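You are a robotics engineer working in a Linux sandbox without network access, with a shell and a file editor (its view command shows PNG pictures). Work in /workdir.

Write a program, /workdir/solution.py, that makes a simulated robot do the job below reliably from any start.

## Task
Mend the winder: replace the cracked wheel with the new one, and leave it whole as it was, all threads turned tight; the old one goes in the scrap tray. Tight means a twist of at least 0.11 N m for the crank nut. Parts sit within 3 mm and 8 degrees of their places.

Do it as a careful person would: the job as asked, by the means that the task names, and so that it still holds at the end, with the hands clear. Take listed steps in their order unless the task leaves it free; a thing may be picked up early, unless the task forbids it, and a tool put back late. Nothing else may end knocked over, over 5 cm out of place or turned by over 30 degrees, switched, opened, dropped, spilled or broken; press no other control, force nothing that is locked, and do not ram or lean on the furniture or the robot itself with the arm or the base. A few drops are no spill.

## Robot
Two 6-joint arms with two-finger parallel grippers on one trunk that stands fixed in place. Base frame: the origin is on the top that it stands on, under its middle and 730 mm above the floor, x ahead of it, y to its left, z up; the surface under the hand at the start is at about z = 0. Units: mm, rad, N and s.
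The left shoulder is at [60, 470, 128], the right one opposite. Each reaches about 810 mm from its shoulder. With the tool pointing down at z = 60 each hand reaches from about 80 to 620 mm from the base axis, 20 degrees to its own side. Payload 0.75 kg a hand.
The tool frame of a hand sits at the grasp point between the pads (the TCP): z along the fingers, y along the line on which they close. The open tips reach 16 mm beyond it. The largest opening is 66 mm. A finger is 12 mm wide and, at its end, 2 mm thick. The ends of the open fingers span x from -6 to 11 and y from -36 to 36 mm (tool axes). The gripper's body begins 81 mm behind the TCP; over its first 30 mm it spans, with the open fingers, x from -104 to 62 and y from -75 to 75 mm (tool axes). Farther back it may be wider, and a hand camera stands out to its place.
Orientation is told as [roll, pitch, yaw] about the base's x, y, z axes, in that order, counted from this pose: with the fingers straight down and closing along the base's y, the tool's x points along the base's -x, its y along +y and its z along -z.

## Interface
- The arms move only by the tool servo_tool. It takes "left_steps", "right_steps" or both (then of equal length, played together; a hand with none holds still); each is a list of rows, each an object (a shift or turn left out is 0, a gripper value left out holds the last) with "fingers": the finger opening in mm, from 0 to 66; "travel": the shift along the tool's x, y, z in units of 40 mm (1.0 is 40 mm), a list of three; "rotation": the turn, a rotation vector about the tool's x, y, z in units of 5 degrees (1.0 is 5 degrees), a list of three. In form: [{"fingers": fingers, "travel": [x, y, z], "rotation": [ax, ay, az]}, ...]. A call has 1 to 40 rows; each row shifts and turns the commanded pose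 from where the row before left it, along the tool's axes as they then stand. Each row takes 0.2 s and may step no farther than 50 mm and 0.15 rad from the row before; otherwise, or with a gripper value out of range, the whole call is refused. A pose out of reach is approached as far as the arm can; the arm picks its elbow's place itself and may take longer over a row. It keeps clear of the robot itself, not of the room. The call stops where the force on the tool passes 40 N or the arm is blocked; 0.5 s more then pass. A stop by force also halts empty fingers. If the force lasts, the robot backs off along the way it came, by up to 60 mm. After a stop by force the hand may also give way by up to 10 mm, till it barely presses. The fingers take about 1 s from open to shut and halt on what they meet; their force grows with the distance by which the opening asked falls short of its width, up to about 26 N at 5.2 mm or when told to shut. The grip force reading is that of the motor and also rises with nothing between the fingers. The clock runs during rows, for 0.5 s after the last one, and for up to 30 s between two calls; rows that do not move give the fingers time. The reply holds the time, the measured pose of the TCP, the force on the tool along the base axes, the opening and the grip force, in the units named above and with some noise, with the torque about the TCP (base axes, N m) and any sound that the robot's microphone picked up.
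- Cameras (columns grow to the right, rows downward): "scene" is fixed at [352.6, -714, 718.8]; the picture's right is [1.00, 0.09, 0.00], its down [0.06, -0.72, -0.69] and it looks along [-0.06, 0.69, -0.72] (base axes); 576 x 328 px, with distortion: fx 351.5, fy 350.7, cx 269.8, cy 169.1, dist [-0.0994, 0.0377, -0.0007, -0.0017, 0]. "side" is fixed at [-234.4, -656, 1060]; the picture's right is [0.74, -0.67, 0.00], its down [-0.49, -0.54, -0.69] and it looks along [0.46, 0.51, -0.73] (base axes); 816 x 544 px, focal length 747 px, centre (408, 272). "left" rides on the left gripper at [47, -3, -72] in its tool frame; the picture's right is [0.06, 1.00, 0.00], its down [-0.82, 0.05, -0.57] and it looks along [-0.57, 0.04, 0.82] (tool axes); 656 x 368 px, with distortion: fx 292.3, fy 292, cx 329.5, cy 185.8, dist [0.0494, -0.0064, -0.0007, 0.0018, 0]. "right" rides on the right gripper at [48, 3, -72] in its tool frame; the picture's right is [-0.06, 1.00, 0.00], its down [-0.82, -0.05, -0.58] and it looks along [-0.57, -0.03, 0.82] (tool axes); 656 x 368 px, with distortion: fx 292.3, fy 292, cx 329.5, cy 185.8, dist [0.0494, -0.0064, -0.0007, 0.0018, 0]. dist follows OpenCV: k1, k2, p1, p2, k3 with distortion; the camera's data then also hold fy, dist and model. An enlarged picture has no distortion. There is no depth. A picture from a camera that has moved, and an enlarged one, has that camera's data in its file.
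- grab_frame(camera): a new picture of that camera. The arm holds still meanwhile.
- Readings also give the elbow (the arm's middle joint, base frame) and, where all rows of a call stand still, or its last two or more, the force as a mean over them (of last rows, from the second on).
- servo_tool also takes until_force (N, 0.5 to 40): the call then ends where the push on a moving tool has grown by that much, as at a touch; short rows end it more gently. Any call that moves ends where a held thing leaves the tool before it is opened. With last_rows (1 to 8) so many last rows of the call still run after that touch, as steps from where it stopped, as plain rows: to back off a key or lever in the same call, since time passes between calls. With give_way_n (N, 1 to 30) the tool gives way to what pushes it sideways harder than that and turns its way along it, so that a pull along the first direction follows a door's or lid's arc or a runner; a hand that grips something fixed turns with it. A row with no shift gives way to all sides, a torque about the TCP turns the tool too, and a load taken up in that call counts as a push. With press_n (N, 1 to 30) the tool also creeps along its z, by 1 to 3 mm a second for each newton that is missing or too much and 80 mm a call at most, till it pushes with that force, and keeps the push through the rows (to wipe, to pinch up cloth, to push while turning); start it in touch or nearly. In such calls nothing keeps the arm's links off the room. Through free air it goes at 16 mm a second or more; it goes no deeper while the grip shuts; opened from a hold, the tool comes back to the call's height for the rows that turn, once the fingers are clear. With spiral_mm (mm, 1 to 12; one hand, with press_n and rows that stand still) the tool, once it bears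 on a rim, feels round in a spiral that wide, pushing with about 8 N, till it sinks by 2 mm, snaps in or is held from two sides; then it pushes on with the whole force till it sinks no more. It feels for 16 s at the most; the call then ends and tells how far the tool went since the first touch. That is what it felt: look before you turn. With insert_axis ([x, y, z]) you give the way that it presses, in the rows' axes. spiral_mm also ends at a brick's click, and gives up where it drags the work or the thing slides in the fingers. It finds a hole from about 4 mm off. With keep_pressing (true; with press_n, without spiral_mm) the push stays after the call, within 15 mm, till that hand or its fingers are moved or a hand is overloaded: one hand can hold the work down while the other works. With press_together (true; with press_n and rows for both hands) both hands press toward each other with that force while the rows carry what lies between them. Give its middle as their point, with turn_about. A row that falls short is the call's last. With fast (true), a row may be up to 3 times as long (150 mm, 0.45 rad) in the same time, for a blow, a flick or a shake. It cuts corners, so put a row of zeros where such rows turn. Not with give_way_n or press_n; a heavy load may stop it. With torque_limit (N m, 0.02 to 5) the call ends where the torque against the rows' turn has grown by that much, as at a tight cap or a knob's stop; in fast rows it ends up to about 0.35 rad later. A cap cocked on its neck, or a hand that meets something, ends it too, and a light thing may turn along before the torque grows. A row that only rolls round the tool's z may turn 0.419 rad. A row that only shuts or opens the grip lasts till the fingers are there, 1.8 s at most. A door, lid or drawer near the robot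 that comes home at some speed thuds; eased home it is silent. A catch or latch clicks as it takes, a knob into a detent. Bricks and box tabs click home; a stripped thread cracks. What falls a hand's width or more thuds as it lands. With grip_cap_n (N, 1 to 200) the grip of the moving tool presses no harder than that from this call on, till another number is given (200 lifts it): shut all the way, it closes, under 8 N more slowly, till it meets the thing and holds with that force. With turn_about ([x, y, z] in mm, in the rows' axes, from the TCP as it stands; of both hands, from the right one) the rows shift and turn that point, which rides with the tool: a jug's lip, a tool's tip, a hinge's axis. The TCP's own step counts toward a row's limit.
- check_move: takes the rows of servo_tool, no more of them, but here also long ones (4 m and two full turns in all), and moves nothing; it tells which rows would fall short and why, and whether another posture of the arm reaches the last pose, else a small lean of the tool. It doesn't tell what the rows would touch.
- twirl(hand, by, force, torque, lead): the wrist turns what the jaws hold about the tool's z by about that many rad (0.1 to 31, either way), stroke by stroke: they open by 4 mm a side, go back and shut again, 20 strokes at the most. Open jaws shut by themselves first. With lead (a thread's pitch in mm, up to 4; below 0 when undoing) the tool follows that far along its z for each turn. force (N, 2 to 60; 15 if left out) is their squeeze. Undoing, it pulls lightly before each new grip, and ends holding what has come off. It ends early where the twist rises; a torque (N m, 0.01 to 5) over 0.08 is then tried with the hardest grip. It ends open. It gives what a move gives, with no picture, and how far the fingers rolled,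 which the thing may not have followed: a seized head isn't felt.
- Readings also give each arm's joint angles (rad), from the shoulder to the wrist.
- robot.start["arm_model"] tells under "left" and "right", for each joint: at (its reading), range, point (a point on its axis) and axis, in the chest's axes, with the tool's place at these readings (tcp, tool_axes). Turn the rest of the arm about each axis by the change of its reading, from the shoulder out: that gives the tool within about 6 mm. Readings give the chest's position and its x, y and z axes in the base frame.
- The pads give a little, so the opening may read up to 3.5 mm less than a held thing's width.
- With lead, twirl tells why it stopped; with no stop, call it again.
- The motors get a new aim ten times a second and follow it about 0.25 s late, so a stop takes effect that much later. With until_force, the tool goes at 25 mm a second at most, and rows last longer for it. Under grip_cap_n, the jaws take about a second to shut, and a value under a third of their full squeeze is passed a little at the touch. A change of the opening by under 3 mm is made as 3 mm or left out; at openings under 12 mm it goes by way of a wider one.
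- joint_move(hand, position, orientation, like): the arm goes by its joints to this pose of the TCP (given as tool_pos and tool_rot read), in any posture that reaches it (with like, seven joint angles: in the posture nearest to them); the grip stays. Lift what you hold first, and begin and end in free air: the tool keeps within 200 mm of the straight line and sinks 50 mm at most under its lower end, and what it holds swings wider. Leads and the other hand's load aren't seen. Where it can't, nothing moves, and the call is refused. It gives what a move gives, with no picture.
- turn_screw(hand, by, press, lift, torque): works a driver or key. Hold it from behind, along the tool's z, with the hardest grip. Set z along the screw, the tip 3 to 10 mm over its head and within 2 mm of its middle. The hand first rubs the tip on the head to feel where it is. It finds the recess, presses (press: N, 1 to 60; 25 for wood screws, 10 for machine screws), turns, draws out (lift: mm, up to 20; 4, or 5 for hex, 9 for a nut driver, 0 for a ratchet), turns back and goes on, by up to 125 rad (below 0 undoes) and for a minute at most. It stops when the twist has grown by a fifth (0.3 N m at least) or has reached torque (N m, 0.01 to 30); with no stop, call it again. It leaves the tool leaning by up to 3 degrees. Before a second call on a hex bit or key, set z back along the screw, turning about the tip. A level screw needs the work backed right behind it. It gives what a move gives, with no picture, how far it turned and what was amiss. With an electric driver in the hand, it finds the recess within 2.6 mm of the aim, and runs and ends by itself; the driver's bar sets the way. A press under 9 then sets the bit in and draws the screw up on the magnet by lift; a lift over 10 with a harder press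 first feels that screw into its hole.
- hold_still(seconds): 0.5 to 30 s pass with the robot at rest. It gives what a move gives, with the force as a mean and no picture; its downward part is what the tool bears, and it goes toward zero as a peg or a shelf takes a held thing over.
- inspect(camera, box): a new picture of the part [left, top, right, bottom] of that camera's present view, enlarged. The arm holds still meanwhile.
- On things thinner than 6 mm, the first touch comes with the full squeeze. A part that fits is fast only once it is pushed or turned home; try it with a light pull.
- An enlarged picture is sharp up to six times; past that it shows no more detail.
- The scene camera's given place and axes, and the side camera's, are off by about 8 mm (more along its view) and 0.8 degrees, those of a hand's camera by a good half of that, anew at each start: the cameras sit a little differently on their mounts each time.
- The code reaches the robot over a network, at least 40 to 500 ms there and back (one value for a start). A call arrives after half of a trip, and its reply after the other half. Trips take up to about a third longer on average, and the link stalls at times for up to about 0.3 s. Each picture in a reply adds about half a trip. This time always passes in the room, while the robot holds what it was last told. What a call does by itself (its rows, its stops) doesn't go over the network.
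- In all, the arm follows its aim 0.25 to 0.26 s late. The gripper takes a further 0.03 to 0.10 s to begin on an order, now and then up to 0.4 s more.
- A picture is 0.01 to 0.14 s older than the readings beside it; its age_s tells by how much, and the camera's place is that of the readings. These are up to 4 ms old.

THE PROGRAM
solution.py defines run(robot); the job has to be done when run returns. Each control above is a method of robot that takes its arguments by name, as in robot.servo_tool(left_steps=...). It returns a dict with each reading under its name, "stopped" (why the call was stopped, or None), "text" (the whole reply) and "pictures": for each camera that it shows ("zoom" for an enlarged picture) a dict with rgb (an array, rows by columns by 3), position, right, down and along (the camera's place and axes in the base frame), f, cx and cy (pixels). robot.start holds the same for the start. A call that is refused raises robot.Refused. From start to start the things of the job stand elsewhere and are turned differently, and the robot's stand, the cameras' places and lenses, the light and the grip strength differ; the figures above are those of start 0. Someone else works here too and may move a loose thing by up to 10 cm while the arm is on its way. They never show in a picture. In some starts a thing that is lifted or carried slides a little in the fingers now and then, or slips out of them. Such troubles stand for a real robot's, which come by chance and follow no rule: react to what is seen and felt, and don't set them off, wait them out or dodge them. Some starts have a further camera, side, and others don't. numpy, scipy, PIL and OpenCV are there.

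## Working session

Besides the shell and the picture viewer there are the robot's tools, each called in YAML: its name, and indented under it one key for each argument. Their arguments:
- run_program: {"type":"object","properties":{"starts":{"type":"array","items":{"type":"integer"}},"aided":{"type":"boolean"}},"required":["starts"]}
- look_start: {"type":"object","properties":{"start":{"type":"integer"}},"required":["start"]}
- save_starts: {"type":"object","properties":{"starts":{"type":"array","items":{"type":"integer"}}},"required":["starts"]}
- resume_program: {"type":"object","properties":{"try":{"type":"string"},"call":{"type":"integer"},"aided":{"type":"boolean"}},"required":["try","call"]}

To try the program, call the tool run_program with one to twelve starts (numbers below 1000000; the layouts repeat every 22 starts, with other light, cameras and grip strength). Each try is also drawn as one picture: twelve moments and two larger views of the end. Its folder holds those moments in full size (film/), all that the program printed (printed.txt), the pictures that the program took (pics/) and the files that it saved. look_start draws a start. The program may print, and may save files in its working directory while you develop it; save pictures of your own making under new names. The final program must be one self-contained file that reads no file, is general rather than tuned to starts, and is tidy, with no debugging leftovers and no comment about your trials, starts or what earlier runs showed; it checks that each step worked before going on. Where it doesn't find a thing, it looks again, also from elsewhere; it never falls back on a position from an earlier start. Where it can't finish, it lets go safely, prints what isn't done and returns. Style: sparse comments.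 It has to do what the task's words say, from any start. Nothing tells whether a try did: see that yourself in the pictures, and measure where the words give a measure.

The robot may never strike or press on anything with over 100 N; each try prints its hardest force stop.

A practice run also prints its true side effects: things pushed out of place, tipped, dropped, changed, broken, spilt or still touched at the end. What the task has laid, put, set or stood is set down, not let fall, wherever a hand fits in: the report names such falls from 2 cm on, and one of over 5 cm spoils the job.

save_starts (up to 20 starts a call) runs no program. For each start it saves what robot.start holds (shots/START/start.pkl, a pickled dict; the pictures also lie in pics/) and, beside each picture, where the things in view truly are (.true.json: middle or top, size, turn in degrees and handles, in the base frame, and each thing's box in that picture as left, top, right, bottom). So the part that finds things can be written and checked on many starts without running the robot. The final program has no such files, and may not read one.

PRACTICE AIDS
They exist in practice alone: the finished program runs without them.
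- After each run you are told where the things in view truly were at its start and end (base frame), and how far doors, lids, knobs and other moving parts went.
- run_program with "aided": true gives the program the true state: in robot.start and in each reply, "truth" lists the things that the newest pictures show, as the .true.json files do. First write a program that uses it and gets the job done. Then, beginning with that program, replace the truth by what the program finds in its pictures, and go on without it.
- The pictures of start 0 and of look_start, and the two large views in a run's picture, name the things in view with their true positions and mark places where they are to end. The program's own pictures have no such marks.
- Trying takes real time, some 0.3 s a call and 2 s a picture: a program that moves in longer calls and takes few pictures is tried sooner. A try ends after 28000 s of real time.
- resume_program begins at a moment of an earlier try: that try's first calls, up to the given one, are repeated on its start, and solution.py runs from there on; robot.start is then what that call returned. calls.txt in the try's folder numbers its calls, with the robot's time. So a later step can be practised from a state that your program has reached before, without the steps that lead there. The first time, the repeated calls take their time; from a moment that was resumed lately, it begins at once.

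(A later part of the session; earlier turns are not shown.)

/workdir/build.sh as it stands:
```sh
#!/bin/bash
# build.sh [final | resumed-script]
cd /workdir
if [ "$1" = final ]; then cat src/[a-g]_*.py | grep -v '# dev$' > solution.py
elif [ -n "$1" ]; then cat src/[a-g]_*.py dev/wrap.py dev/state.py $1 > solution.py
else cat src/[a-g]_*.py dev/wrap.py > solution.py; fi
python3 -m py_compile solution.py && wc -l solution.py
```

```bash
cd /workdir && cat src/g_job.py
```

```text
# ---------------------------------------------------------------- the job

PITCH = 1.0
STROKE = 5.0
NUT_HOLD = 20
WANTED_TWIST, LEAST_TWIST = 0.19, 0.14


class Job(Workplace):
    def __init__(self, robot):
        super().__init__(robot)
        self.nut_arm = None
        self.calibrated = []
        self.scrapped = self.tight = self.straight = False

    def steps_left(self):
        on, stripped = self.mounted, self.old_wheel not in self.mounted
        steps = [("find the winder", self.survey, bool(self.calibrated)),
                 ("get back the part that fell", self.retrieve, self.stray is None),
                 ("take the nut off", self.undo_nut, stripped or self.nut not in on),
                 ("take the crank off", self.take_off_crank, stripped or self.crank not in on),
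                 ("take the cracked wheel off", self.take_old_wheel, stripped),
                 ("put the cracked wheel in the tray", self.scrap_wheel, self.scrapped),
                 ("fit the new wheel", self.fit_wheel, self.new_wheel in on),
                 ("fit the crank", self.fit_crank, stripped and self.crank in on),
                 ("start the nut on its thread", self.start_nut, stripped and self.nut in on),
                 ("tighten the nut", self.tighten_nut, self.tight),
                 ("set the crank as it stood", self.finish_crank, self.straight)]
        return [(name, step) for name, step, done in steps if not done]

    # ------------------------------------------------------------ finding one's bearings

    def survey(self):
        scene = View(self.robot.start["pictures"]["scene"])
        views = [(scene, scene.told)]
        for arm in self.arms:
            arm.lens.hide_fingers(arm.mount, arm.gap)
            views.append((arm.lens, arm.lens.told))
        for thing, z, half in ((self.winder, 0, 250), (self.tray, BOARD_TOP, 450), (self.new_wheel, BOARD_TOP, 450)):
            _, x, y, yaw = match_patterns(views, thing.patterns, (340, 50), half, thing.yaws, 5, 1)[0]
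            say('start', thing.name, _, x, y, yaw)  # dev
            self.world.put(thing, flat(x, y, z, yaw), spread(20, 0.01, 1e-4, 0.12))
        self.dress()
        for arm in self.arms:
            self.rest(arm)
            arm.find_mount()
        self.nut_arm = min(self.arms, key=lambda arm: arm.stretch(self.over_axle(90, 0)))
        self.calibrate(self.nut_arm)
        self.dress()

    def dress(self):
        self.world.put(self.board, self.on_winder(), spread(0, 0, 0, 0))
        self.crank.pose, self.nut.pose = self.on_winder(z=CRANK_SEAT), self.on_winder(z=NUT_SEAT)

    def calibrate(self, arm):
        """Look at the winder from two sides."""
        if arm not in self.calibrated:
            self.find_winder(arm, 2)
            arm.glide(arm.eased(self.over_axle(160, 0, x=-25)))
            self.look_at_winder(arm, 0)
            self.calibrated.append(arm)

    def mount(self, thing):
        self.mounted.append(thing)
        if thing is self.new_wheel:
            self.winder_bears("white")
            thing.pose = None

    def is_seated(self, arm, thing):
        """Look whether the part that was just let go of sits down on the axle."""
        self.world.put(thing, thing.pose, spread(2, 4, 0.04, 0.1))
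        if self.look(arm, thing, least=0.45):
            return self.off_axle(thing.pose) < 8 and thing.pose[2, 3] < thing.seat + 3 and tilt(thing.pose) < 0.1
        return False

    # ------------------------------------------------------------ the nut

    def nut_grip(self, arm, T, roll):
        """The tool on the axis of a nut at T, with the wrist at this roll."""
        return tool_pose(T[:3, 3] + [0, 0, NUT_HOLD], arm.bearing(T) + roll)

    def reach_for_nut(self, arm, roll):
        arm.fingers(34)
        self.travel(arm, arm.eased(self.over_axle(135, -QUARTER * arm.side)))
        self.look_at_winder(arm)
        height = self.nut.pose[2, 3]
        self.world.put(self.nut, self.on_winder(z=height), spread(0.5, 0.3 + 0.5 * (height > 70), 0.002, 0.002))
        arm.glide(self.over_axle(height + NUT_HOLD + 19, -QUARTER * arm.side))
        arm.roll(roll - arm.rolled())
        arm.settle(raised(self.nut_grip(arm, self.nut.pose, roll), 14), 1.5, 3)
        arm.settle(raised(self.nut_grip(arm, self.nut.pose, roll), 1.5), 1.5, 2)

    def regrip_nut(self, arm, roll):
        arm.roll(roll - arm.rolled(), opening=32)
        self.world.loosen(self.nut, spread(1.5, 0.3, 0, 0))
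        if not (self.look(arm, self.nut, reach=2.5) or self.look(arm, self.nut, reach=6)):
            self.stray = self.nut
            raise Trouble("the nut is not on the stud")
        arm.settle(self.nut_grip(arm, self.nut.pose, roll), 1.1, 2.2)
        say('grip', p6(inv(self.nut.pose) @ arm.tool()))  # dev
        arm.fingers(18)
        if abs(arm.gap - 24.5) > 3:
            raise Trouble("the fingers missed the nut")

    def turn_nut(self, arm, angle):
        rise = PITCH * angle / (2 * np.pi)
        arm.roll(angle, rise)
        self.nut.pose = raised(self.nut.pose, rise)

    def nut_is_free(self, arm):
        """Pull harder and harder, until it comes along or is felt to hold."""
        before = arm.tool()
        for pull in (2.5, 4, 5.5, 7):
            start = arm.tool()
            arm.glide(raised(start, pull), learn=False)
            say('pull', round(arm.tool()[2, 3] - start[2, 3], 1), arm.reply[arm.name + '_force'])  # dev
            if arm.tool()[2, 3] > before[2, 3] + 3:
                return True
            if arm.tool()[2, 3] < start[2, 3] + pull / 2 and arm.push() < -5:
                break
        arm.glide(before, learn=False)
        return False

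    def carry_nut(self, arm, depth):
        self.carry(arm, self.nut, pose((0, 0, depth), DOWN))
        arm.fingers(0)

    def leave_nut(self, arm, height):
        arm.held = None
        self.world.put(self.nut, self.on_winder(z=height), spread(1, 0.4, 0.002, 0.002))
        self.mount(self.nut)

    def undo_nut(self):
        arm = self.nut_arm
        self.reach_for_nut(arm, -STROKE / 2)
        for _ in range(14):
            self.regrip_nut(arm, -STROKE / 2)
            self.turn_nut(arm, STROKE)
            depth = (inv(arm.tool()) @ self.nut.pose)[2, 3]
            if self.nut.pose[2, 3] > THREAD_END - 0.35 and self.nut_is_free(arm):
                break
        else:
            raise Trouble("the nut does not come off")
        self.carry_nut(arm, depth)
        self.lift(arm)
        self.put_aside(arm)

    def start_nut(self):
        arm, nut = self.nut_arm, self.nut
        yaw = -QUARTER * arm.side
        self.pick(arm, nut, yaw, nut.holds([0]))
        self.travel(arm, arm.eased(self.over_axle(125, yaw, x=-20)))
        self.look_at_winder(arm)
        arm.glide(self.over_axle(106, yaw))
        arm.roll(STROKE / 2 - arm.rolled())
        self.check_grip(arm, 0.002)
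        if tilt(arm.grip) > 0.08 or arm.grip[2, 3] > 26:
            raise Trouble("the nut is askew in the fingers")
        arm.grip = pose(arm.grip[:3, 3], DOWN)
        for _ in range(3):
            seat = self.on_winder(z=THREAD_END)
            self.slip_on(arm, flat(*seat[:3, 3], arm.bearing(seat) + STROKE / 2), STUD_TOP - THREAD_END, 1.2)
            if np.hypot(*arm.grip[:2, 3]) > 1.5:
                self.leave_nut(arm, THREAD_END)
                self.regrip_nut(arm, STROKE / 2)
                self.carry_nut(arm, (inv(arm.tool()) @ nut.pose)[2, 3])
                arm.glide(raised(arm.tool(), -1.5), learn=False)
            arm.roll(-STROKE, -PITCH * STROKE / (2 * np.pi))
            if not self.nut_is_free(arm):
                return self.leave_nut(arm, THREAD_END - 0.8)
            arm.roll(STROKE)
            self.check_grip(arm, 0.002)
        raise Trouble("the thread does not take")

    def steady_twist(self, arm):
        readings = [arm.twist_felt()]
        for _ in range(2):
            arm.servo([{}])
            readings.append(arm.twist_felt())
        return np.mean(readings)

    def creep_tight(self, arm, friction):
        """Turn on in small steps for the rest of the stroke; gives the greatest twist that was borne."""
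        best, loaded, small_steps = 0, 0, 2
        while arm.rolled() > -STROKE / 2 and best < WANTED_TWIST and loaded < 1.2:
            step, gap = 0.07 if small_steps > 0 else 0.22, arm.gap
            self.turn_nut(arm, -step)
            twist = arm.twist_felt() - friction
            if twist > LEAST_TWIST:
                twist = self.steady_twist(arm) - friction
            best, loaded = max(best, twist), loaded + step * (best > 0.08)
            small_steps = 6 if twist > 0.06 or abs(arm.gap - gap) > 0.25 else small_steps - 1
            say('twist', round(arm.rolled(), 2), round(twist, 3), arm.gap)  # dev
        return best

    def tighten_nut(self):
        arm = self.nut_arm
        if self.active is not arm or self.off_axle(arm.tool()) > 8 or arm.tool()[2, 3] > THREAD_END + NUT_HOLD + 5:
            self.reach_for_nut(arm, STROKE / 2)
        idle, borne = [], [0]
        for _ in range(14):
            self.regrip_nut(arm, STROKE / 2)
            free_run = (self.nut.pose[2, 3] - NUT_SEAT - 0.45) / PITCH * 2 * np.pi
            if free_run > 0.5:
                self.turn_nut(arm, -min(free_run, STROKE))
                idle.append(arm.twist_felt())
            if free_run < STROKE - 0.5:
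                borne.append(self.creep_tight(arm, np.median(idle) if idle else 0.07))
                if borne[-1] > WANTED_TWIST or min(borne[-2:]) > LEAST_TWIST:
                    break
        else:
            self.stray = self.nut
            raise Trouble("the nut does not get tight")
        say('friction', np.round(idle, 2))  # dev
        arm.roll(-arm.rolled(), opening=32)
        self.world.loosen(self.nut, spread(1.5, 0.5, 0, 0))
        if not self.look(arm, self.nut, reach=3) or self.nut.pose[2, 3] > NUT_SEAT + 1.5:
            raise Trouble("the nut is not down on the crank")
        self.tight = True
        arm.glide(arm.eased(raised(arm.tool(), 50)), pace=12)

    # ------------------------------------------------------------ crank and wheels

    def lean_at_axle(self, thing):
        """The lean with which the left hand, its camera toward the spindle, works at the axle."""
        return min(np.arange(0, 0.4, 0.03), key=lambda lean: lean + max(
            self.left.stretch(self.on_winder(z=STUD_TOP + 5) @ thing.hold(QUARTER, lean)), EASY_REACH))

    def crank_turn(self, arm):
        """How far the crank stands turned on the axle."""
        arm.fingers(66)
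        self.travel(arm, arm.eased(self.over_axle(180, 0, x=-20)))
        self.look_at_winder(arm)
        seat = self.on_winder(z=CRANK_SEAT)
        self.world.put(self.crank, seat, spread(1, 1, 0.01, 3))
        view = arm.close_up(apply(seat, grid([-62, 62], [-62, 62], [0, 30])))
        places = [seat @ flat(yaw=yaw) for yaw in sorted(ALL_ROUND, key=abs)]
        if not self.world.observe(arm, view, self.crank, 6, 0.55, places):
            raise Trouble("the crank cannot be made out on the axle")
        return between(seat, self.crank.pose)[5]

    def straighten_crank(self, tolerance):
        """It turns freely with its wheel; lead it back by the handle, which has play between the fingers."""
        arm = self.left
        for _ in range(4):
            turned = self.crank_turn(self.active)
            if abs(turned) < tolerance:
                return
            if self.active is not arm:
                turned = self.crank_turn(arm)
            way = [self.on_winder(yaw=yaw) @ tool_pose((0, HANDLE, 112), -QUARTER)
                   for yaw in np.linspace(turned, -0.025 * np.sign(turned), int(abs(turned) / 0.12) + 2)]
            arm.fingers(36)
            self.travel(arm, arm.eased(raised(way[0], 25)))
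            arm.settle(arm.eased(way[0]), 2, 3)
            arm.fingers(20)
            arm.glide(*map(arm.eased, way[1:]), pace=7, learn=False)
            arm.settle(arm.eased(way[-1]), 1, 3)
            arm.fingers(36)
            arm.glide(arm.eased(raised(arm.tool(), 30)), pace=12)
        raise Trouble("the crank does not stay as it stood")

    def finish_crank(self):
        self.straighten_crank(0.07)
        self.straight = True

    def take_off_crank(self):
        arm, crank = self.left, self.crank
        self.calibrate(arm)
        self.straighten_crank(0.15)
        hold = crank.hold(QUARTER, self.lean_at_axle(crank))
        self.pick(arm, crank, QUARTER, [hold])
        self.put_aside(arm)

    def take_old_wheel(self):
        """Only the right hand reaches the tray; if need be, the left one sets the wheel down for it."""
        wheel = self.old_wheel
        if wheel in self.mounted:
            self.winder_bears(None)
            wheel.pose = self.on_winder(z=WHEEL_SEAT)
        if wheel.pose[1, 3] > 20 and min(self.awkwardness(self.right, wheel, hold) for hold in wheel.holds()) > 20:
            self.pick(self.left, wheel, QUARTER if wheel in self.mounted else -QUARTER)
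            self.park(self.left, grid(np.arange(180, 230, 4), [-20, 0, 20]), self.right)
        if wheel in self.mounted:
            self.calibrate(self.right)
        self.find_tray(self.right)
        if wheel not in self.mounted:
            self.find_part(self.right, wheel)
        self.pick(self.right, wheel, 0)

    def check_tray(self, arm, yaw):
        """Look past the held wheel from two places, until the tray is seen where it is thought to be."""
        tray = self.tray
        for _ in range(4):
            views = []
            for shift in ((0, 0), (-55, -55)):
                self.travel(arm, flat(*(tray.pose[:2, 3] + shift), TRAY_FLOOR + 50, yaw) @ inv(arm.grip))
                view = arm.picture()
                view.hide(apply(inv(arm.camera_mount()) @ arm.grip, np.c_[ring(57, 24)[0], np.full(24, 8)]))
                views.append((view, arm.camera()))
            near, far = [match_patterns(views, tray.patterns, tray.pose[:2, 3], reach, tray.yaws)[0]
                         for reach in (12, 160)]
            say('tray', np.round(near, 3), np.round(far, 3), p6(tray.pose))  # dev
            if far[0] < 0.04:
                break
            score, x, y, turned = near if near[0] > far[0] - 0.025 else far
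            tray.pose = flat(x, y, BOARD_TOP, turned)
            if score == near[0]:
                return
        raise Trouble("the tray is not where it stood")

    def scrap_wheel(self):
        arm, wheel = self.right, self.old_wheel
        if arm.held is None:
            self.take_old_wheel()
        yaw = heading(tool_pose((0, 0, 0), 0) @ arm.grip)
        for y in (-60, -240):
            spot = self.on_winder(-130, y)[:2, 3]
            if arm.tool()[1, 3] > spot[1] + 30:
                self.travel(arm, self.clear_of(arm, flat(*spot, 0, yaw) @ inv(arm.grip)))
        self.check_tray(arm, yaw)
        self.set_down(arm, flat(*self.tray.pose[:2, 3], TRAY_FLOOR, yaw))
        self.world.put(wheel, wheel.pose, spread(4, 3, 0.04, 0.1))
        if not (self.look(arm, wheel, reach=8) and wheel.pose[2, 3] < TRAY_FLOOR + 6 and tilt(wheel.pose) < 0.1):
            self.stray = wheel
            raise Trouble("the cracked wheel does not lie flat in the tray")
        self.scrapped = True

    def boss_turn(self, arm, wheel):
        view = arm.close_up(apply(wheel, grid([-16, 16], [-16, 16], [38])))
        if self.new_wheel.pose is not None:
            self.world.observe(arm, view, self.new_wheel, 3, 0.4)
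            wheel = self.new_wheel.pose
        yaw, clarity = boss_yaw(view, inv(arm.camera()) @ wheel)
        say('boss', np.degrees(yaw), clarity)  # dev
        if clarity < 1.3:
            raise Trouble("the wheel's square boss cannot be made out")
        return yaw

    def square_up(self, arm):
        """Turn the new wheel's frame to its square boss."""
        yaw = self.boss_turn(arm, self.new_wheel.pose)
        self.new_wheel.pose = self.new_wheel.pose @ flat(yaw=yaw)

    def fit_wheel(self):
        arm, wheel = self.left, self.new_wheel
        self.find_part(arm, wheel)
        lean = self.lean_at_axle(wheel)
        self.pick(arm, wheel, QUARTER / 2, [wheel.hold(k * QUARTER, lean) for k in range(4)], self.square_up)
        arm.grip = arm.grip @ flat(yaw=QUARTER * round((-QUARTER - heading(pose(R=DOWN) @ arm.grip)) / QUARTER))
        self.travel(arm, self.clear_of(arm, self.on_winder(-100, 0, STUD_TOP + 12) @ inv(arm.grip)))
        self.look_at_winder(arm, 3)
        arm.glide(self.on_winder(z=STUD_TOP + 12) @ inv(arm.grip), pace=18)
        self.check_grip(arm, 0.002)
        self.slip_on(arm, self.on_winder(z=WHEEL_SEAT), STUD_TOP - WHEEL_SEAT, 1.2)
        self.let_go(arm)
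        if not self.is_seated(arm, wheel):
            self.stray = wheel
            raise Trouble("the new wheel is not down on its seat")
        self.mount(wheel)

    def fit_crank(self):
        arm, crank = self.left, self.crank
        self.travel(arm, self.on_winder(z=WHEEL_SEAT + 50) @ self.new_wheel.hold(QUARTER, self.lean_at_axle(crank)))
        self.look_at_winder(arm, 3)
        boss = wrap(self.boss_turn(arm, self.on_winder(z=WHEEL_SEAT)) + 0.5, QUARTER) - 0.5
        self.pick(arm, crank, QUARTER, [crank.hold(QUARTER, self.lean_at_axle(crank))])
        self.travel(arm, self.on_winder(0, 25, STUD_TOP + 15) @ inv(arm.grip))
        self.look_at_winder(arm)
        self.check_grip(arm)
        seat = self.on_winder(z=CRANK_SEAT, yaw=boss)
        arm.glide(raised(seat, STUD_TOP + 8 - CRANK_SEAT) @ inv(arm.grip))
        arm.settle(raised(seat, STUD_TOP + 5 - CRANK_SEAT) @ inv(arm.grip), 2, 3)
        self.slip_on(arm, seat, BOSS_TOP - CRANK_SEAT, 0.8)
        if abs(boss) > 0.03:
            arm.glide(self.on_winder(z=CRANK_SEAT + 1) @ inv(arm.grip), learn=False)
        self.let_go(arm)
        if not self.is_seated(arm, crank) or abs(between(self.on_winder(), crank.pose)[5]) > 0.1:
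            self.stray = crank
            raise Trouble("the crank does not sit on the boss as it did")
        self.mount(crank)

    # ------------------------------------------------------------ mishaps

    def let_go_safely(self):
        """Put down what is held and bring the hand up."""
        arm = self.active
        if arm is None:
            return
        if arm.holds():
            self.bad_spots.append(arm.tool()[:2, 3])
            self.lift(arm)
            self.put_aside(arm)
        elif arm.held:
            self.stray, arm.held = arm.held, None
            fall = arm.tool() @ arm.grip
            self.stray.pose = flat(*fall[:2, 3], 0, heading(fall))
        elif arm.gap < 45:
            arm.fingers(arm.gap + 9)
        arm.glide(self.clear_of(arm, arm.tool()), pace=12)

    def check_winder(self):
        if self.active in self.calibrated and not self.stray:
            self.find_winder(self.active, 8)

    def retrieve(self):
        """Find the part that fell; move it if it is in the way, and stand it up if it has toppled."""
        arm, thing = self.active, self.stray
        if thing in self.mounted:
            self.mounted.remove(thing)
        self.find_part(arm, thing)
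        lies_free = (tilt(thing.pose) < 0.12 and thing.pose[2, 3] < BOARD_TOP + 2.5
                     and self.world.room(apply(raised(thing.pose, 24), thing.sole), thing).min() > 15)
        if thing is self.nut and not thing.toppled and self.off_axle(thing.pose) < 5:
            self.mount(thing)
        elif thing in (self.nut, self.crank) or not lies_free:
            for _ in range(5):
                self.pick(arm, thing, -QUARTER * arm.side)
                self.put_aside(arm)
                if not thing.toppled:
                    break
            else:
                raise Trouble(f"the {thing.name} does not stand up")
        self.stray = None

    def attempt(self, name, step):
        say('=====', name)  # dev
        try:
            step()
        except (Trouble, self.robot.Refused) as trouble:
            print(f"Could not {name} at this go: {trouble}.")
            return False
        return True

    def recover(self):
        if any(self.attempt("let go", self.let_go_safely) for _ in range(4)):
            self.attempt("check on the winder", self.check_winder)
        return not any(arm.held for arm in self.arms)

    def rest_both(self):
        for arm in sorted(self.arms, key=lambda arm: arm is not self.active):
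            self.rest(arm)

    def work(self):
        failures = Counter()
        while self.steps_left():
            name, step = self.steps_left()[0]
            if not self.attempt(name, step):
                failures[name] += 1
                if not self.recover() or failures[name] == 8:
                    break
        for _ in range(2):
            if self.attempt("bring the hands to rest", self.rest_both):
                break
        left = [name for name, _ in self.steps_left()]
        print("Not done: " + "; ".join(left) + "." if left else "The winder is mended.")


def run(robot):
    Job(robot).work()
```

resume_program:
  try: "044_start174"
  call: 211

```text
start 174: the program ran to its end; ended at 430 s after 17 calls; force stops 0; side effects: none; picture: runs/045_start174/film.png
truly, at the start (base frame, mm): new wheel middle [383.0, 332.0, 27.0], turned -24.0 degrees; crank middle [322.0, 112.0, 84.0], turned 90.0 degrees; crank nut middle [322.0, 90.0, 76.0], turned -90.0 degrees; cracked wheel middle [322.0, 90.0, 49.0], turned -90.0 degrees; scrap tray top [322.0, -210.0, 12.0], turned -90.0 degrees; winder base middle [322.0, 40.0, 87.0], turned -90.0 degrees; parts board middle [322.0, 40.0, 4.0], turned -90.0 degrees; scrap tray middle [322.0, -210.0, 23.0], turned -90.0 degrees; winder leaflet middle [565.0, 12.0, 133.0], turned -91.0 degrees
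truly, at the end (base frame, mm): new wheel middle [377.0, 67.0, 49.0], turned 78.0 degrees; crank middle [167.0, 235.0, 26.0], turned 61.0 degrees; crank nut middle [180.0, 147.0, 7.0], turned -6.0 degrees; cracked wheel middle [325.0, -204.0, 31.0], turned -59.0 degrees; scrap tray top [322.0, -210.0, 12.0], turned -90.0 degrees; scrap tray middle [322.0, -210.0, 23.0], turned -90.0 degrees; thread reel middle [227.0, -540.0, 21.0], turned -90.0 degrees; parts board middle [322.0, 40.0, 4.0], turned -90.0 degrees; winder base middle [362.0, 19.0, 87.0], turned -108.0 degrees
```

```bash
cd /workdir && cat src/d_arm.py src/e_world.py
```

```text
# ---------------------------------------------------------------- arms

JOINTS = [0, 1, 3, 4, 5, 6]
TOOL_LENGTH = 200
CLOSE_REACH, EASY_REACH, FULL_REACH = 210, 560, 606
TRUNK_SLOPE = 0.27
HAND_CORNERS = np.array([(0, -75, -96), (0, 75, -96), (-104, 0, -96)])
LEAST_STEP = 0.0012
# Calibration of an arm: joint offsets, sag of the joints, shift of the base, pose of the camera's mount.
CALIBRATION_SPREAD = np.r_[[0.015] * 3, [0.04] * 3, [0.008] * 6, [3.0] * 3, [0.3] * 3, [0.007] * 3]


def tool_pose(position, yaw, lean=(0, 0)):
    """The tool pointing down; `lean` is how far its back end tips toward x and y."""
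    return pose(position, turn([-lean[1], lean[0], 0]) @ turn([0, 0, yaw]) @ DOWN)


def on_grid(T):
    """The robot keeps its commanded place to a tenth of a millimetre."""
    return pose(T[:3, 3].round(1), T[:3, :3])


class Arm:
    def __init__(self, robot, name):
        self.robot, self.name = robot, name
        start = robot.start
        model = start["arm_model"][name]
        chest = pose(start["chest position"], np.array(start["chest axes"]).T)
        self.home = np.array(model["at"])[JOINTS]
        self.limits = np.array(model["range"])[JOINTS]
        self.pivots = apply(chest, np.array(model["point"])[JOINTS])
        self.axes = unit(np.array(model["axis"])[JOINTS] @ chest[:3, :3].T)
        self.home_tool = chest @ pose(model["tcp"], Rotation.from_matrix(np.array(model["tool_axes"]).T).as_matrix())
        self.shoulder = self.pivots[1]
        self.side = np.sign(self.shoulder[1])
        self.calibration = np.zeros(len(CALIBRATION_SPREAD))
        # A joint trails its command by an offset, plus or minus its play.
        self.lag = np.array([[0, -0.016, -0.013, 0, 0, 0], [0.005, 0.0125, 0.0055, 0.0045, 0.005, 0.006]]).T
        self.lag_cov = np.tile(np.diag([0.004, 0.0015]) ** 2, (6, 1, 1))
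        self.held, self.grip, self.held_width = None, EYE, 0
        self.read(start)
        self.lens = View(start["pictures"][name])
        self.mount = inv(self.told) @ self.lens.told
        self.lose_command()

    def chain(self, q):
        """The tool's pose as the robot would read it, and its Jacobian."""
        T, axes, pivots = EYE, [], []
        for axis, pivot, angle in zip(self.axes, self.pivots, q - self.home):
            axes.append(T[:3, :3] @ axis)
            pivots.append(apply(T, pivot))
            R = turn(axis * angle)
            T = T @ pose(pivot - R @ pivot, R)
        T = T @ self.home_tool
        return T, np.vstack([np.cross(axes, T[:3, 3] - np.array(pivots)).T, np.array(axes).T])

    def tool(self, q=None, calibration=None):
        """The tool's true pose."""
        q = self.q if q is None else q
        c = self.calibration if calibration is None else calibration
        return pose(c[12:15]) @ self.chain(q + c[:6] + c[6:12] * self.chain(q)[1][2] / 300)[0]

    def camera_mount(self, calibration=None):
        return twist((self.calibration if calibration is None else calibration)[15:]) @ self.mount

    def camera(self, calibration=None):
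        return self.tool(calibration=calibration) @ self.camera_mount(calibration)

    def solve(self, goal, q, forward):
        scale = np.r_[1, 1, 1, 200, 200, 200]
        for _ in range(40):
            T = forward(q)
            error = np.r_[goal[:3, 3] - T[:3, 3], axis_angle(goal[:3, :3] @ T[:3, :3].T)] * scale
            if np.abs(error).max() < 0.02:
                break
            slope = self.chain(q)[1] * scale[:, None]
            step = np.linalg.solve(slope.T @ slope + 4 * np.eye(6), slope.T @ error)
            q = np.clip(q + step * min(1, 0.3 / np.abs(step).max()), *self.limits.T)
        return q, np.abs(error).max()

    def read(self, reply):
        self.reply = reply
        told = pose(reply[self.name + "_tool_pos"],
                    Rotation.from_euler("xyz", reply[self.name + "_tool_rot"]).as_matrix() @ DOWN)
        self.told = told
        self.q = self.solve(told, np.array(reply[self.name + "_joint angles"])[JOINTS], lambda q: self.chain(q)[0])[0]
        self.gap = reply[self.name + "_finger_gap"]

    def at_ease(self):
        """The command that just holds the arm where it is."""
        return self.chain(self.q + self.lag[:, 0])[0]

    def lose_command(self):
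        """After a call that was cut short, the commanded pose can only be guessed."""
        self.command = self.at_ease()
        self.lag_cov[:, 0, 0] += self.lag[:, 1] ** 2
        self.in_step = False

    def regain_command(self):
        if self.in_step:
            return
        self.command = on_grid(self.at_ease())
        angles = Rotation.from_matrix(self.command[:3, :3] @ DOWN).as_euler("xyz")
        self.read(self.robot.joint_move(hand=self.name, position=self.command[:3, 3].tolist(),
                                        orientation=angles.tolist(), like=self.reply[self.name + "_joint angles"]))
        self.lag[:, 0] = [0, -0.016, -0.013, 0, 0, 0]
        self.lag_cov[:, 0, 0] = 0.004 ** 2
        self.in_step = True

    def servo(self, rows):
        reply = self.robot.servo_tool(**{self.name + "_steps": rows})
        self.read(reply)
        cut_short = bool(reply["stopped"]) or "out of reach" in reply["text"]
        if cut_short:
            self.lose_command()
        if self.held and not self.holds():
            raise Trouble(f"the {self.held.name} slipped out of the fingers")
        if cut_short:
            raise Trouble(f"the {self.name} arm was stopped: {reply['stopped'] or 'out of reach'}")

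    def holds(self):
        return bool(self.held) and self.gap > self.held_width - 8 and "left the tool" not in str(self.reply["stopped"])

    def push(self):
        """How hard the hand is being pushed up."""
        return self.reply[self.name + "_force"][2]

    def twist_felt(self):
        """The torque against a clockwise roll, the wrist's friction included."""
        return -np.dot(self.reply[self.name + "_torque"], self.told[:3, 2])

    def row(self, step):
        self.command = on_grid(self.command @ twist(step))
        return {"travel": (step[:3] / 40).tolist(), "rotation": (np.degrees(step[3:]) / 5).tolist()}

    def rows_to(self, target):
        origin, change = self.command, between(self.command, target)
        count = int(max(np.linalg.norm(change[:3]) / 48, np.linalg.norm(change[3:]) / 0.145)) + 1
        return [self.row(between(self.command, on_grid(origin @ twist(change * (i + 1) / count))))
                for i in range(count)]

    def follow(self, path, learn=True, urge=0):
        """Take the joints along the path, leading each one by its lag."""
        rows, mark, way = [], self.q.copy(), np.zeros(6)
        for q in path:
            moved = np.abs(q - mark) > LEAST_STEP
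            way[moved], mark[moved] = np.sign(q - mark)[moved], q[moved]
            rows += self.rows_to(self.chain(q + self.lag[:, 0] + way * (self.lag[:, 1] + urge))[0])
        rows.append({})
        before = self.q
        for i in range(0, len(rows), 40):
            self.servo(rows[i:i + 40])
        self.lag_cov[:, 0, 0] += 0.0007 ** 2 + (0.004 * np.linalg.norm((self.q - before)[:3])) ** 2
        for j in np.nonzero(learn * (way * (self.q - before) > 0.002))[0]:
            h = np.array([1, way[j]])
            gain = self.lag_cov[j] @ h / (h @ self.lag_cov[j] @ h + 0.003 ** 2)
            self.lag[j] += gain * np.clip((path[-1] - self.q + way * urge)[j], -0.015, 0.015)
            self.lag_cov[j] -= np.outer(gain, h @ self.lag_cov[j])

    def unpack(self, T):
        """Position, yaw and lean, with the yaw in the range that this wrist covers."""
        back = -T[:3, 2]
        lean = unit(back[:2]) * np.arccos(np.clip(back[2], -1, 1))
        yaw = heading(pose(R=turn([lean[1], -lean[0], 0]) @ T[:3, :3] @ DOWN))
        middle = self.bearing(T)
        return np.r_[T[:3, 3], middle + wrap(yaw - middle), lean]

    def bearing(self, T):
        """The tool's yaw at this place when the wrist is not rolled."""
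        return np.arctan2(*(T[1::-1, 3] - self.shoulder[1::-1]))

    def way(self, start, goal, pace):
        here, there = self.unpack(start), self.unpack(goal)
        change = there - here
        count = int(max(np.linalg.norm(change[:3]) / pace, np.linalg.norm(change[3:]) / 0.11)) + 1
        return [tool_pose(p[:3], p[3], p[4:]) for p in np.linspace(here, there, count + 1)[1:]]

    def path(self, goals, pace):
        q, path = self.q, []
        for start, goal in zip([self.tool(), *goals], goals):
            for T in self.way(start, goal, pace):
                q, error = self.solve(T, q, self.tool)
                if error > 3:
                    raise Trouble(f"the {self.name} hand cannot reach {T[:3, 3].round()}")
                path.append(q)
        return path

    def glide(self, *goals, pace=20, learn=True):
        self.regain_command()
        self.follow(self.path(goals, pace), learn)

    def trim(self, error, point):
        """The joint steps that undo a small error; the sticky shoulder stays if the wrist can make up for it."""
        slope = self.chain(self.q)[1]
        slope[:3] += np.cross(slope[3:].T, self.tool()[:3, :3] @ point).T
        scale = np.r_[1, 1, 1, 20, 20, 20]
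        step = np.linalg.lstsq(slope * scale[:, None] * [1, 0, 1, 1, 1, 1], error * scale, rcond=1e-9)[0]
        return step if np.linalg.norm((error - slope @ step)[3:]) < 0.018 else np.linalg.solve(slope, error)

    def settle(self, goal, across=0.8, upright=1.5, point=(0, 0, 12)):
        """Move until a point of the tool is within these distances of where the goal puts it."""
        self.regain_command()
        stuck = np.zeros(6)
        for tries_left in range(8, -1, -1):
            here, before = self.tool(), self.q
            error = np.r_[apply(goal, point) - apply(here, point), axis_angle(goal[:3, :3] @ here[:3, :3].T)]
            aligned = np.linalg.norm(error[3:]) < 0.03
            slack = 0 if tries_left else 3
            if aligned and np.hypot(*error[:2]) < across + slack and abs(error[2]) < upright + slack:
                say('settled in', 8 - tries_left, error[:3].round(1), (error[3:] * 1e3).round())  # dev
                return
            if error[2] < -3 and self.push() > 10 and tries_left < 8:
                raise Trouble(f"the {self.name} hand meets something")
            if not aligned or np.linalg.norm(error[:3]) > 7:
                self.glide(goal, pace=8)
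                continue
            step = self.trim(error, point)
            stuck *= stuck * step > 0
            self.follow([before + step], urge=0.003 * np.abs(stuck))
            stuck = (stuck + np.sign(step)) * (np.abs(step) > LEAST_STEP) * (np.abs(self.q - before) < 0.0015)
        raise Trouble(f"the {self.name} hand does not get to its place")

    def eased(self, T):
        """The pose, moved off the trunk and leaned toward the shoulder as far as is needed to reach it."""
        T = flat(x=self.crowding(T)) @ T
        point = self.unpack(T)
        toward = unit(self.shoulder[:2] - point[:2])
        while self.stretch(T) > EASY_REACH + 15 and np.linalg.norm(point[4:]) < 0.9:
            point[4:] += 0.02 * toward
            T = tool_pose(point[:3], point[3], point[4:])
        return T

    def stretch(self, T):
        return np.linalg.norm(apply(T, [0, 0, -TOOL_LENGTH]) - self.shoulder)

    def crowding(self, T):
        """How far the wrist lies behind the line that keeps the arm off the trunk."""
        x, y, _ = apply(T, [0, 0, -TOOL_LENGTH]) - self.shoulder
        return max(-TRUNK_SLOPE * y * self.side - x, 0)

    def wrist(self, T):
        """The wrist's roll in this pose, and the sine of its downward bend."""
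        x, y, z = unit(apply(T, [0, 0, -TOOL_LENGTH]) - self.shoulder)
        forearm = turn([0, 0, np.arctan2(y, x)]) @ turn([0, np.arccos(min(self.stretch(T) / FULL_REACH, 1))
                                                         - np.arcsin(z), 0])
        hinge = np.cross(forearm[:, 0], T[:3, 2])
        rough = self.unpack(T)[3] - self.bearing(T)
        return rough + wrap(np.arctan2(-hinge @ T[:3, 0], hinge @ T[:3, 1]) - rough), hinge @ forearm[:, 1]

    def strain(self, T):
        """Zero where the arm takes this pose with ease."""
        roll, bend = self.wrist(T)
        off_shoulder = np.linalg.norm(apply(T, HAND_CORNERS) - self.shoulder, axis=1).min()
        return (max(self.stretch(T) - EASY_REACH, CLOSE_REACH - self.stretch(T), 0) + 2 * self.crowding(T)
                + 200 * max(abs(roll) - 2.85, 0) + 300 * max(0.35 - bend, 0) + max(150 - off_shoulder, 0))

    def fingers(self, opening):
        """The lead on the joints is taken back first, or the arm would creep on."""
        self.servo(self.rows_to(self.at_ease()) + [{"fingers": float(opening)}, {}])

    def rolled(self):
        """How far the wrist is turned from its middle, anticlockwise as seen from above."""
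        return self.q[5] * np.sign(-self.axes[5] @ self.home_tool[:3, 2])

    def roll(self, angle, rise=0.0, opening=None):
        self.regain_command()
        count = int(abs(angle) / 0.41) + 1
        rises = np.diff(np.linspace(0, rise, count + 1).round(1))
        rows = [self.row(-np.array([0, 0, up, 0, 0, angle / count])) for up in rises]
        self.servo(([{"fingers": opening}] if opening else []) + rows + [{}])

    def picture(self, box=None):
        if box is None:
            reply = self.robot.grab_frame(camera=self.name)
        else:
            reply = self.robot.inspect(camera=self.name, box=[int(v) for v in box])
        if self.name + "_tool_pos" in reply:
            self.read(reply)
        view = View(reply["pictures"][self.name if box is None else "zoom"])
        view.hide_fingers(self.camera_mount(), self.gap)
        return view

    def close_up(self, points):
        return self.picture(zoom_box(self.lens, apply(inv(self.camera()), points)))

    def fit_fingers(self):
        view = self.picture((120, 50, 540, 286))
        view.clear[:] = 1
        expected = inv(view.told) @ self.told
        fits = [fit_edges(view, finger_model(self.gap), expected, spread(6, 8, 0.006, 0.009), (),
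                          expected @ flat(*shift), 6) for shift in grid([-8, 0, 8], [-6, 0, 6], [-10, 0, 10])]
        report('mount', max(fits, key=lambda fit: fit.count))  # dev
        return max(fits, key=lambda fit: fit.count)

    def find_mount(self):
        """Measure where the camera sits on the hand, by the outline of the fingers against a light ground."""
        fits = [self.fit_fingers()]
        for shift in ((-15, 50 * self.side, 0), (-15, -90 * self.side, 0)):
            if fits[-1].share < 0.85:
                self.glide(self.eased(flat(*shift) @ self.tool()))
                fits.append(self.fit_fingers())
        best = max(fits, key=lambda fit: fit.count)
        if best.share < 0.5:
            raise Trouble(f"the {self.name} camera does not make out its fingers")
        self.mount = inv(best.pose)


# ---------------------------------------------------------------- what is known

ANY_TURN = np.radians(np.arange(-180, 180, 15))
LEANS = np.array([-0.45, -0.3, -0.15, 0, 0.15, 0.3, 0.45])
RIGHTING_LEAN = 0.9


class Thing:
    """`patterns`, turned by `yaws`, find it in a wide view."""

    def __init__(self, name, model, patterns=(), yaws=(0.0,)):
        self.name, self.model, self.patterns, self.yaws = name, model, patterns, yaws
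        self.pose = None

    def corners(self):
        return apply(self.pose, self.model.corners())


class Stance:
    """A way for a part to lie. It is gripped over `width`, with its point `pinch` at the tool's point `bite`."""

    def __init__(self, model, width, pinch, bite=(2, 0, 16), frame=EYE):
        self.model, self.width, self.pinch, self.bite, self.frame = model, width, pinch, np.array(bite), frame
        self.skin = model.skin()
        at, _, is_round, _ = model.solids[0]
        self.is_round = is_round and tilt(at) < 0.1
        points = grid(*[np.arange(-80, 81, 5.0)] * 2)
        self.sole = np.c_[points, np.zeros(len(points))][surface([(model, EYE)], points) > 0]


def toppled(model, width, pinch, yaw, tip, height):
    """The stance of a part that is turned by `yaw` and then tipped toward +y, with `pinch` over the origin."""
    frame = pose((0, 0, height), turn([-tip, 0, 0]) @ turn([0, 0, yaw])) @ inv(pose(pinch))
    return Stance(model.moved(frame), width, (0, 0, height), (4.5, 0, 12.5), frame)


class Part(Thing):
    """A thing that is carried. Its first stance is the upright one; if it swivels in the grip, it hangs by `droop`."""

    def __init__(self, name, seat, stances, patterns=(), droop=0):
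        super().__init__(name, None, patterns)
        self.seat, self.stances, self.droop = seat, stances, droop
        self.span = 15 + np.ptp(stances[0].sole) / 2
        self.lie(0)

    def lie(self, index):
        self.toppled, self.stance = index, self.stances[index]
        self.model, self.width, self.sole = self.stance.model, self.stance.width, self.stance.sole

    def hold(self, yaw, lean=0.0):
        """The tool's pose in the part's frame; it leans about the line on which the fingers close."""
        return flat(*self.stance.pinch, yaw) @ pose(R=DOWN @ turn([0, lean, 0])) @ pose(-self.stance.bite)

    def holds(self, leans=LEANS):
        yaws = ANY_TURN if self.stance.is_round else [QUARTER, -QUARTER]
        return [self.hold(*each) for each in grid(yaws, leans)]

    def righting_holds(self):
        """The hand leans far toward the toppled part's top, and so has room to turn it back by a quarter."""
        return [self.hold(yaw - QUARTER, -RIGHTING_LEAN) for yaw in (ANY_TURN if self.stance.is_round else [0])]

    def tip_back(self, hold):
        """Take the next stance; gives its frame in that of the last one."""
        upright = hold @ inv(self.hold(-QUARTER, -RIGHTING_LEAN)) @ self.stance.frame
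        self.lie(1 if self.stance.is_round else 0)
        return upright @ inv(self.stance.frame)


def make_nut():
    return Part("nut", THREAD_END, [Stance(nut_model(), 26, (0, 0, 3.5), (0, 0, 16)),
                                    toppled(nut_model(True, True), 26, (0, 0, 7.5), 0, QUARTER, 12.8),
                                    toppled(nut_model(False, True), 26, (0, 0, 7.5), 0, np.pi, 6.5)])


def make_crank():
    m = crank_model()
    on_side = [toppled(m, 17, (0, HANDLE, 34), yaw, 1.76, 11.1) for yaw in (QUARTER, -QUARTER)]
    on_end = toppled(m, 32, (0, 4, 7), 0, 1.62, 56)
    return Part("crank", CRANK_SEAT, [Stance(m, 32, (0, 8, 2)), *on_side, on_end], droop=52)


def make_wheel(name, colour, patterns):
    return Part(name, WHEEL_SEAT, [Stance(wheel_model(colour), 40, (0, 0, 15.5))], patterns)


class World:
    """A Kalman filter over the poses of the things and the calibration of the arms."""

    def __init__(self, arms, things):
        self.arms, self.things = arms, things
        sizes = [len(CALIBRATION_SPREAD)] * len(arms) + [6] * len(things)
        self.slot = {item: slice(end - size, end) for item, size, end in zip(arms + things, sizes, np.cumsum(sizes))}
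        self.cov = np.zeros((sum(sizes), sum(sizes)))
        self.last_posture = {arm: arm.q for arm in arms}
        for arm in arms:
            self.loosen(arm, np.diag(CALIBRATION_SPREAD ** 2))

    def loosen(self, item, cov):
        slot = self.slot[item]
        self.cov[slot, slot][:len(cov), :len(cov)] += cov

    def put(self, thing, T, cov):
        thing.pose = T
        self.cov[self.slot[thing], :] = self.cov[:, self.slot[thing]] = 0
        self.loosen(thing, cov)

    def placed(self, without=None):
        return [(thing.model, thing.pose) for thing in self.things if thing.pose is not None and thing is not without]

    def scene(self, arm, without=None):
        to_camera = inv(arm.camera())
        held = [] if arm.held in (None, without) else [(arm.held.model, arm.tool() @ arm.grip)]
        return [(model, to_camera @ T) for model, T in self.placed(without) + held]

    def room(self, points, without=None):
        return np.min([model.distance(apply(inv(T), points)) for model, T in self.placed(without)], 0)

    def resting(self, thing, x, y, yaw):
        """The pose in which a part would lie here: on the lowest plane over what is under it."""
        points = apply(flat(x, y, 0, yaw), thing.sole)[:, :2]
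        middle = points.mean(0)
        a, b, c = linprog([0, 0, 1], -np.c_[points - middle, np.ones(len(points))],
                          -surface(self.placed(thing), points), bounds=[(-0.6, 0.6)] * 2 + [(0, None)]).x
        return pose((x, y, c + np.dot([a, b], [x, y] - middle)), turn(np.arctan([b, -a, 0])) @ turn([0, 0, yaw]))

    def expect(self, arm, thing):
        """The thing's pose in the camera, and how that changes with the filter's state."""
        moved = np.linalg.norm(arm.q - self.last_posture[arm])
        self.last_posture[arm] = arm.q
        self.loosen(arm, np.eye(6) * (0.003 * min(moved, 0.7)) ** 2)
        expected = inv(arm.camera()) @ thing.pose
        slope = np.zeros((6, len(self.cov)))
        slope[:, self.slot[thing]] = np.eye(6)
        for i, nudge in enumerate(np.diag(CALIBRATION_SPREAD * 1e-3)):
            nudged = inv(arm.camera(arm.calibration + nudge)) @ thing.pose
            slope[:, self.slot[arm].start + i] = between(expected, nudged) / nudge[i]
        return expected, slope, slope @ self.cov @ slope.T + spread(0.1, 0.1, 0.0005, 0.0005)

    def correct(self, arm, thing, fit):
        for last in (False, True):
            expected, slope, cov = self.expect(arm, thing)
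            gain = self.cov @ slope.T @ np.linalg.inv(cov)
            change = gain @ between(expected, fit.pose)
            for each in self.arms:
                each.calibration = each.calibration + change[self.slot[each]]
            for each in self.things:
                if each.pose is not None:
                    each.pose = each.pose @ twist(change[self.slot[each]])
            if last:
                self.cov -= gain @ (cov - fit.cov) @ gain.T

    def observe(self, arm, view, thing, reach=5, least=0.55, places=(), fewest=20):
        """Fit the thing in the picture, and learn from a good fit."""
        expected, _, cov = self.expect(arm, thing)
        starts = [inv(arm.camera()) @ place for place in places]
        fit = best_fit(view, thing.model, expected, cov, self.scene(arm, thing), reach, starts)
        report(thing.name, fit)  # dev
        if fit.share < least or fit.count < fewest:
            return False
        self.correct(arm, thing, fit)
        say('   ', thing.name, p6(thing.pose), '| tool', p6(arm.tool()))  # dev
        return True

    def observe_held(self, arm, view, cov, reach, least=0.55):
        expected = inv(arm.camera_mount()) @ arm.grip
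        fit = best_fit(view, arm.held.model, expected, cov, self.scene(arm, arm.held), reach)
        report('held ' + arm.held.name, fit)  # dev
        if fit.share < least or fit.count < 20:
            return False
        arm.grip = arm.camera_mount() @ fit.pose
        say('    grip', p6(inv(arm.grip)))  # dev
        return True
```

```bash
cd /workdir && cat runs/045_start174/log.txt | head -80; cat runs/045_start174/printed.txt | head; ls runs/045_start174 runs/045_start174/*
```

```text
[213 398s] see held crank: n 3 share 0.03 d [0.1 0.  0. ] [ 0.  -0.2 -0. ] sd [0.8 1.5 1.5] [2.2 1.4 1.4]
[214 398s] see held crank: n 12 share 0.12 d [2.7 5.  0.9] [-0.5 -1.   0.7] sd [0.9 1.4 3.9] [6.3 3.5 1.3]
[216 407s] settled in 1 [-2.3  0.2 -1.3] [ 8.  4. -9.]
[217 408s] set down [155.6 207.5  17.7] yaw -30.5 tip [-0.3  0.6] 16.0 17.7 4.1
[218 410s] set down [155.6 207.7  13.7] yaw -30.6 tip [-0.3  0.5] 12.5 13.7 3.6
[219 411s] set down [155.4 208.5   9.9] yaw -30.7 tip [-0.3  0.6] 9.0 9.9 3.6
[220 413s] set down [155.7 208.5   6.6] yaw -30.7 tip [-0.2  0.6] 5.5 6.6 4.2
[221 414s] set down [155.8 208.3   2.6] yaw -30.7 tip [-0.2  0.4] 2.0 2.6 3.4
[222 416s] set down [155.6 208.9  -0.2] yaw -30.7 tip [-0.2  0.5] -1.5 -0.2 3.4
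[227 427s] sighting [(0.49, 0, '[161.7 216.8   0. ] yaw -31.4 tip [0. 0.]')]
[228 427s] see crank: n 88 share 0.85 d [-0.9  0.3 -1.5] [0.1 0.2 1.5] sd [0.2 0.3 0.8] [0.4 0.4 0.2]
[228 427s]     crank [161.5 216.6  -0.3] yaw -29.9 tip [0. 0.] | tool [155.4 243.6 176.2] yaw -89.6 tip [-0.2  0.5]
[161.5 216.6  -0.3] yaw -29.9 tip [0. 0.] 0
[228 427s] cpu 4
runs/045_start174/calls.txt
runs/045_start174/film.png
runs/045_start174/log.txt
runs/045_start174/printed.txt
runs/045_start174/rec.pkl
runs/045_start174/solution.py

runs/045_start174:
calls.txt
film
film.png
log.txt
ov
pics
printed.txt
rec.pkl
solution.py

runs/045_start174/film:
00_0s.png
01_27s.png
02_47s.png
03_76s.png
04_103s.png
05_125s.png
06_158s.png
07_191s.png
08_241s.png
09_305s.png
10_359s.png
11_430s.png

runs/045_start174/ov:
213_held_crank.jpg
214_held_crank.jpg
228_crank.jpg

runs/045_start174/pics:
249_left.json
249_left.png
252_zoom.json
252_zoom.png
253_zoom.json
253_zoom.png
267_left.json
267_left.png
268_zoom.json
268_zoom.png
```

View /workdir/runs/045_start174/film.png

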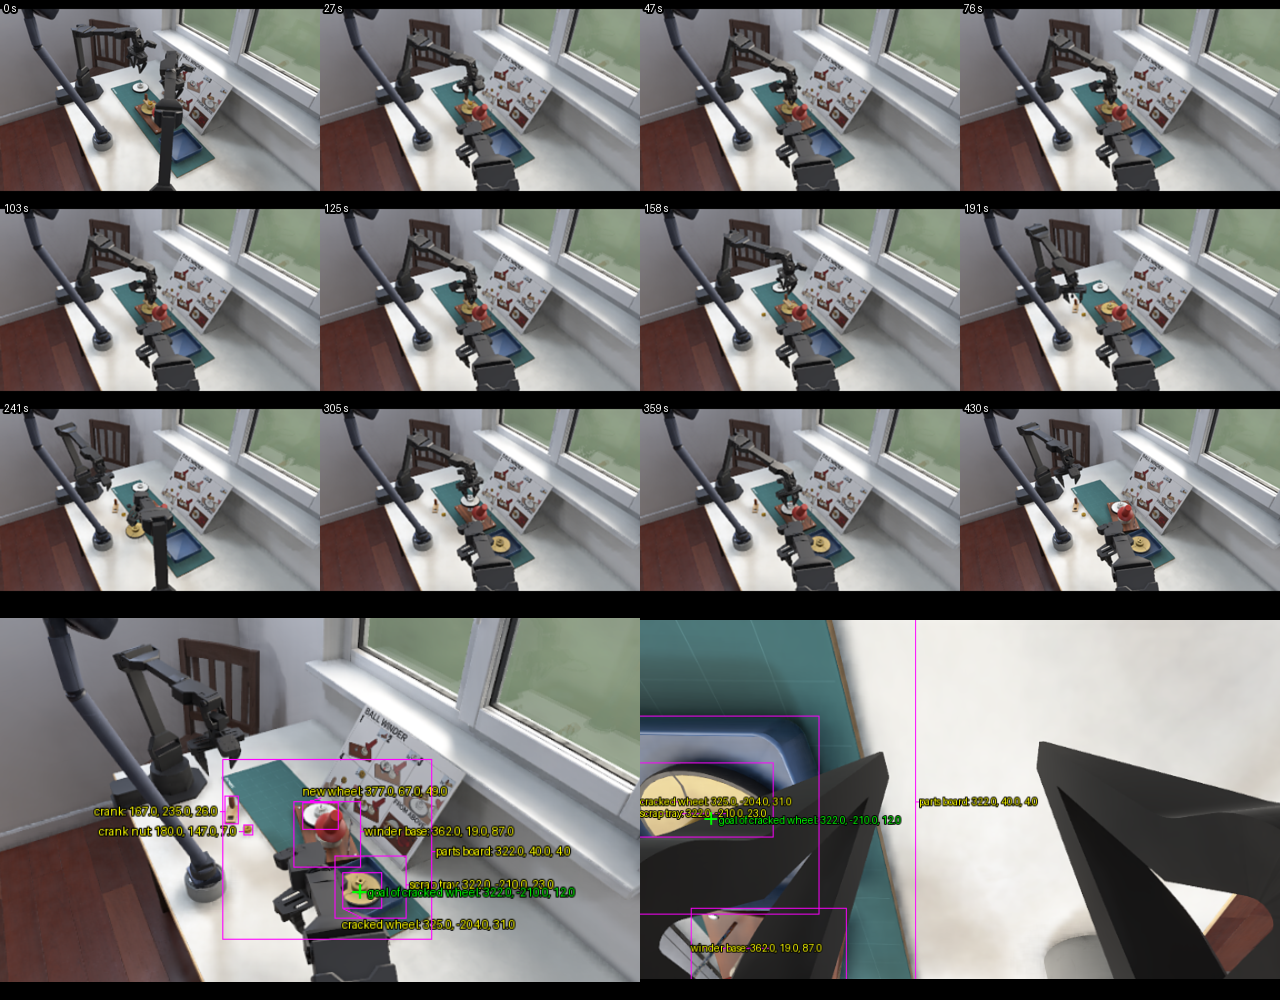

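```bash
cd /workdir && ./build.sh && rm -rf src_v5 && cp -r src src_v5
```

```text
2133 solution.py
```

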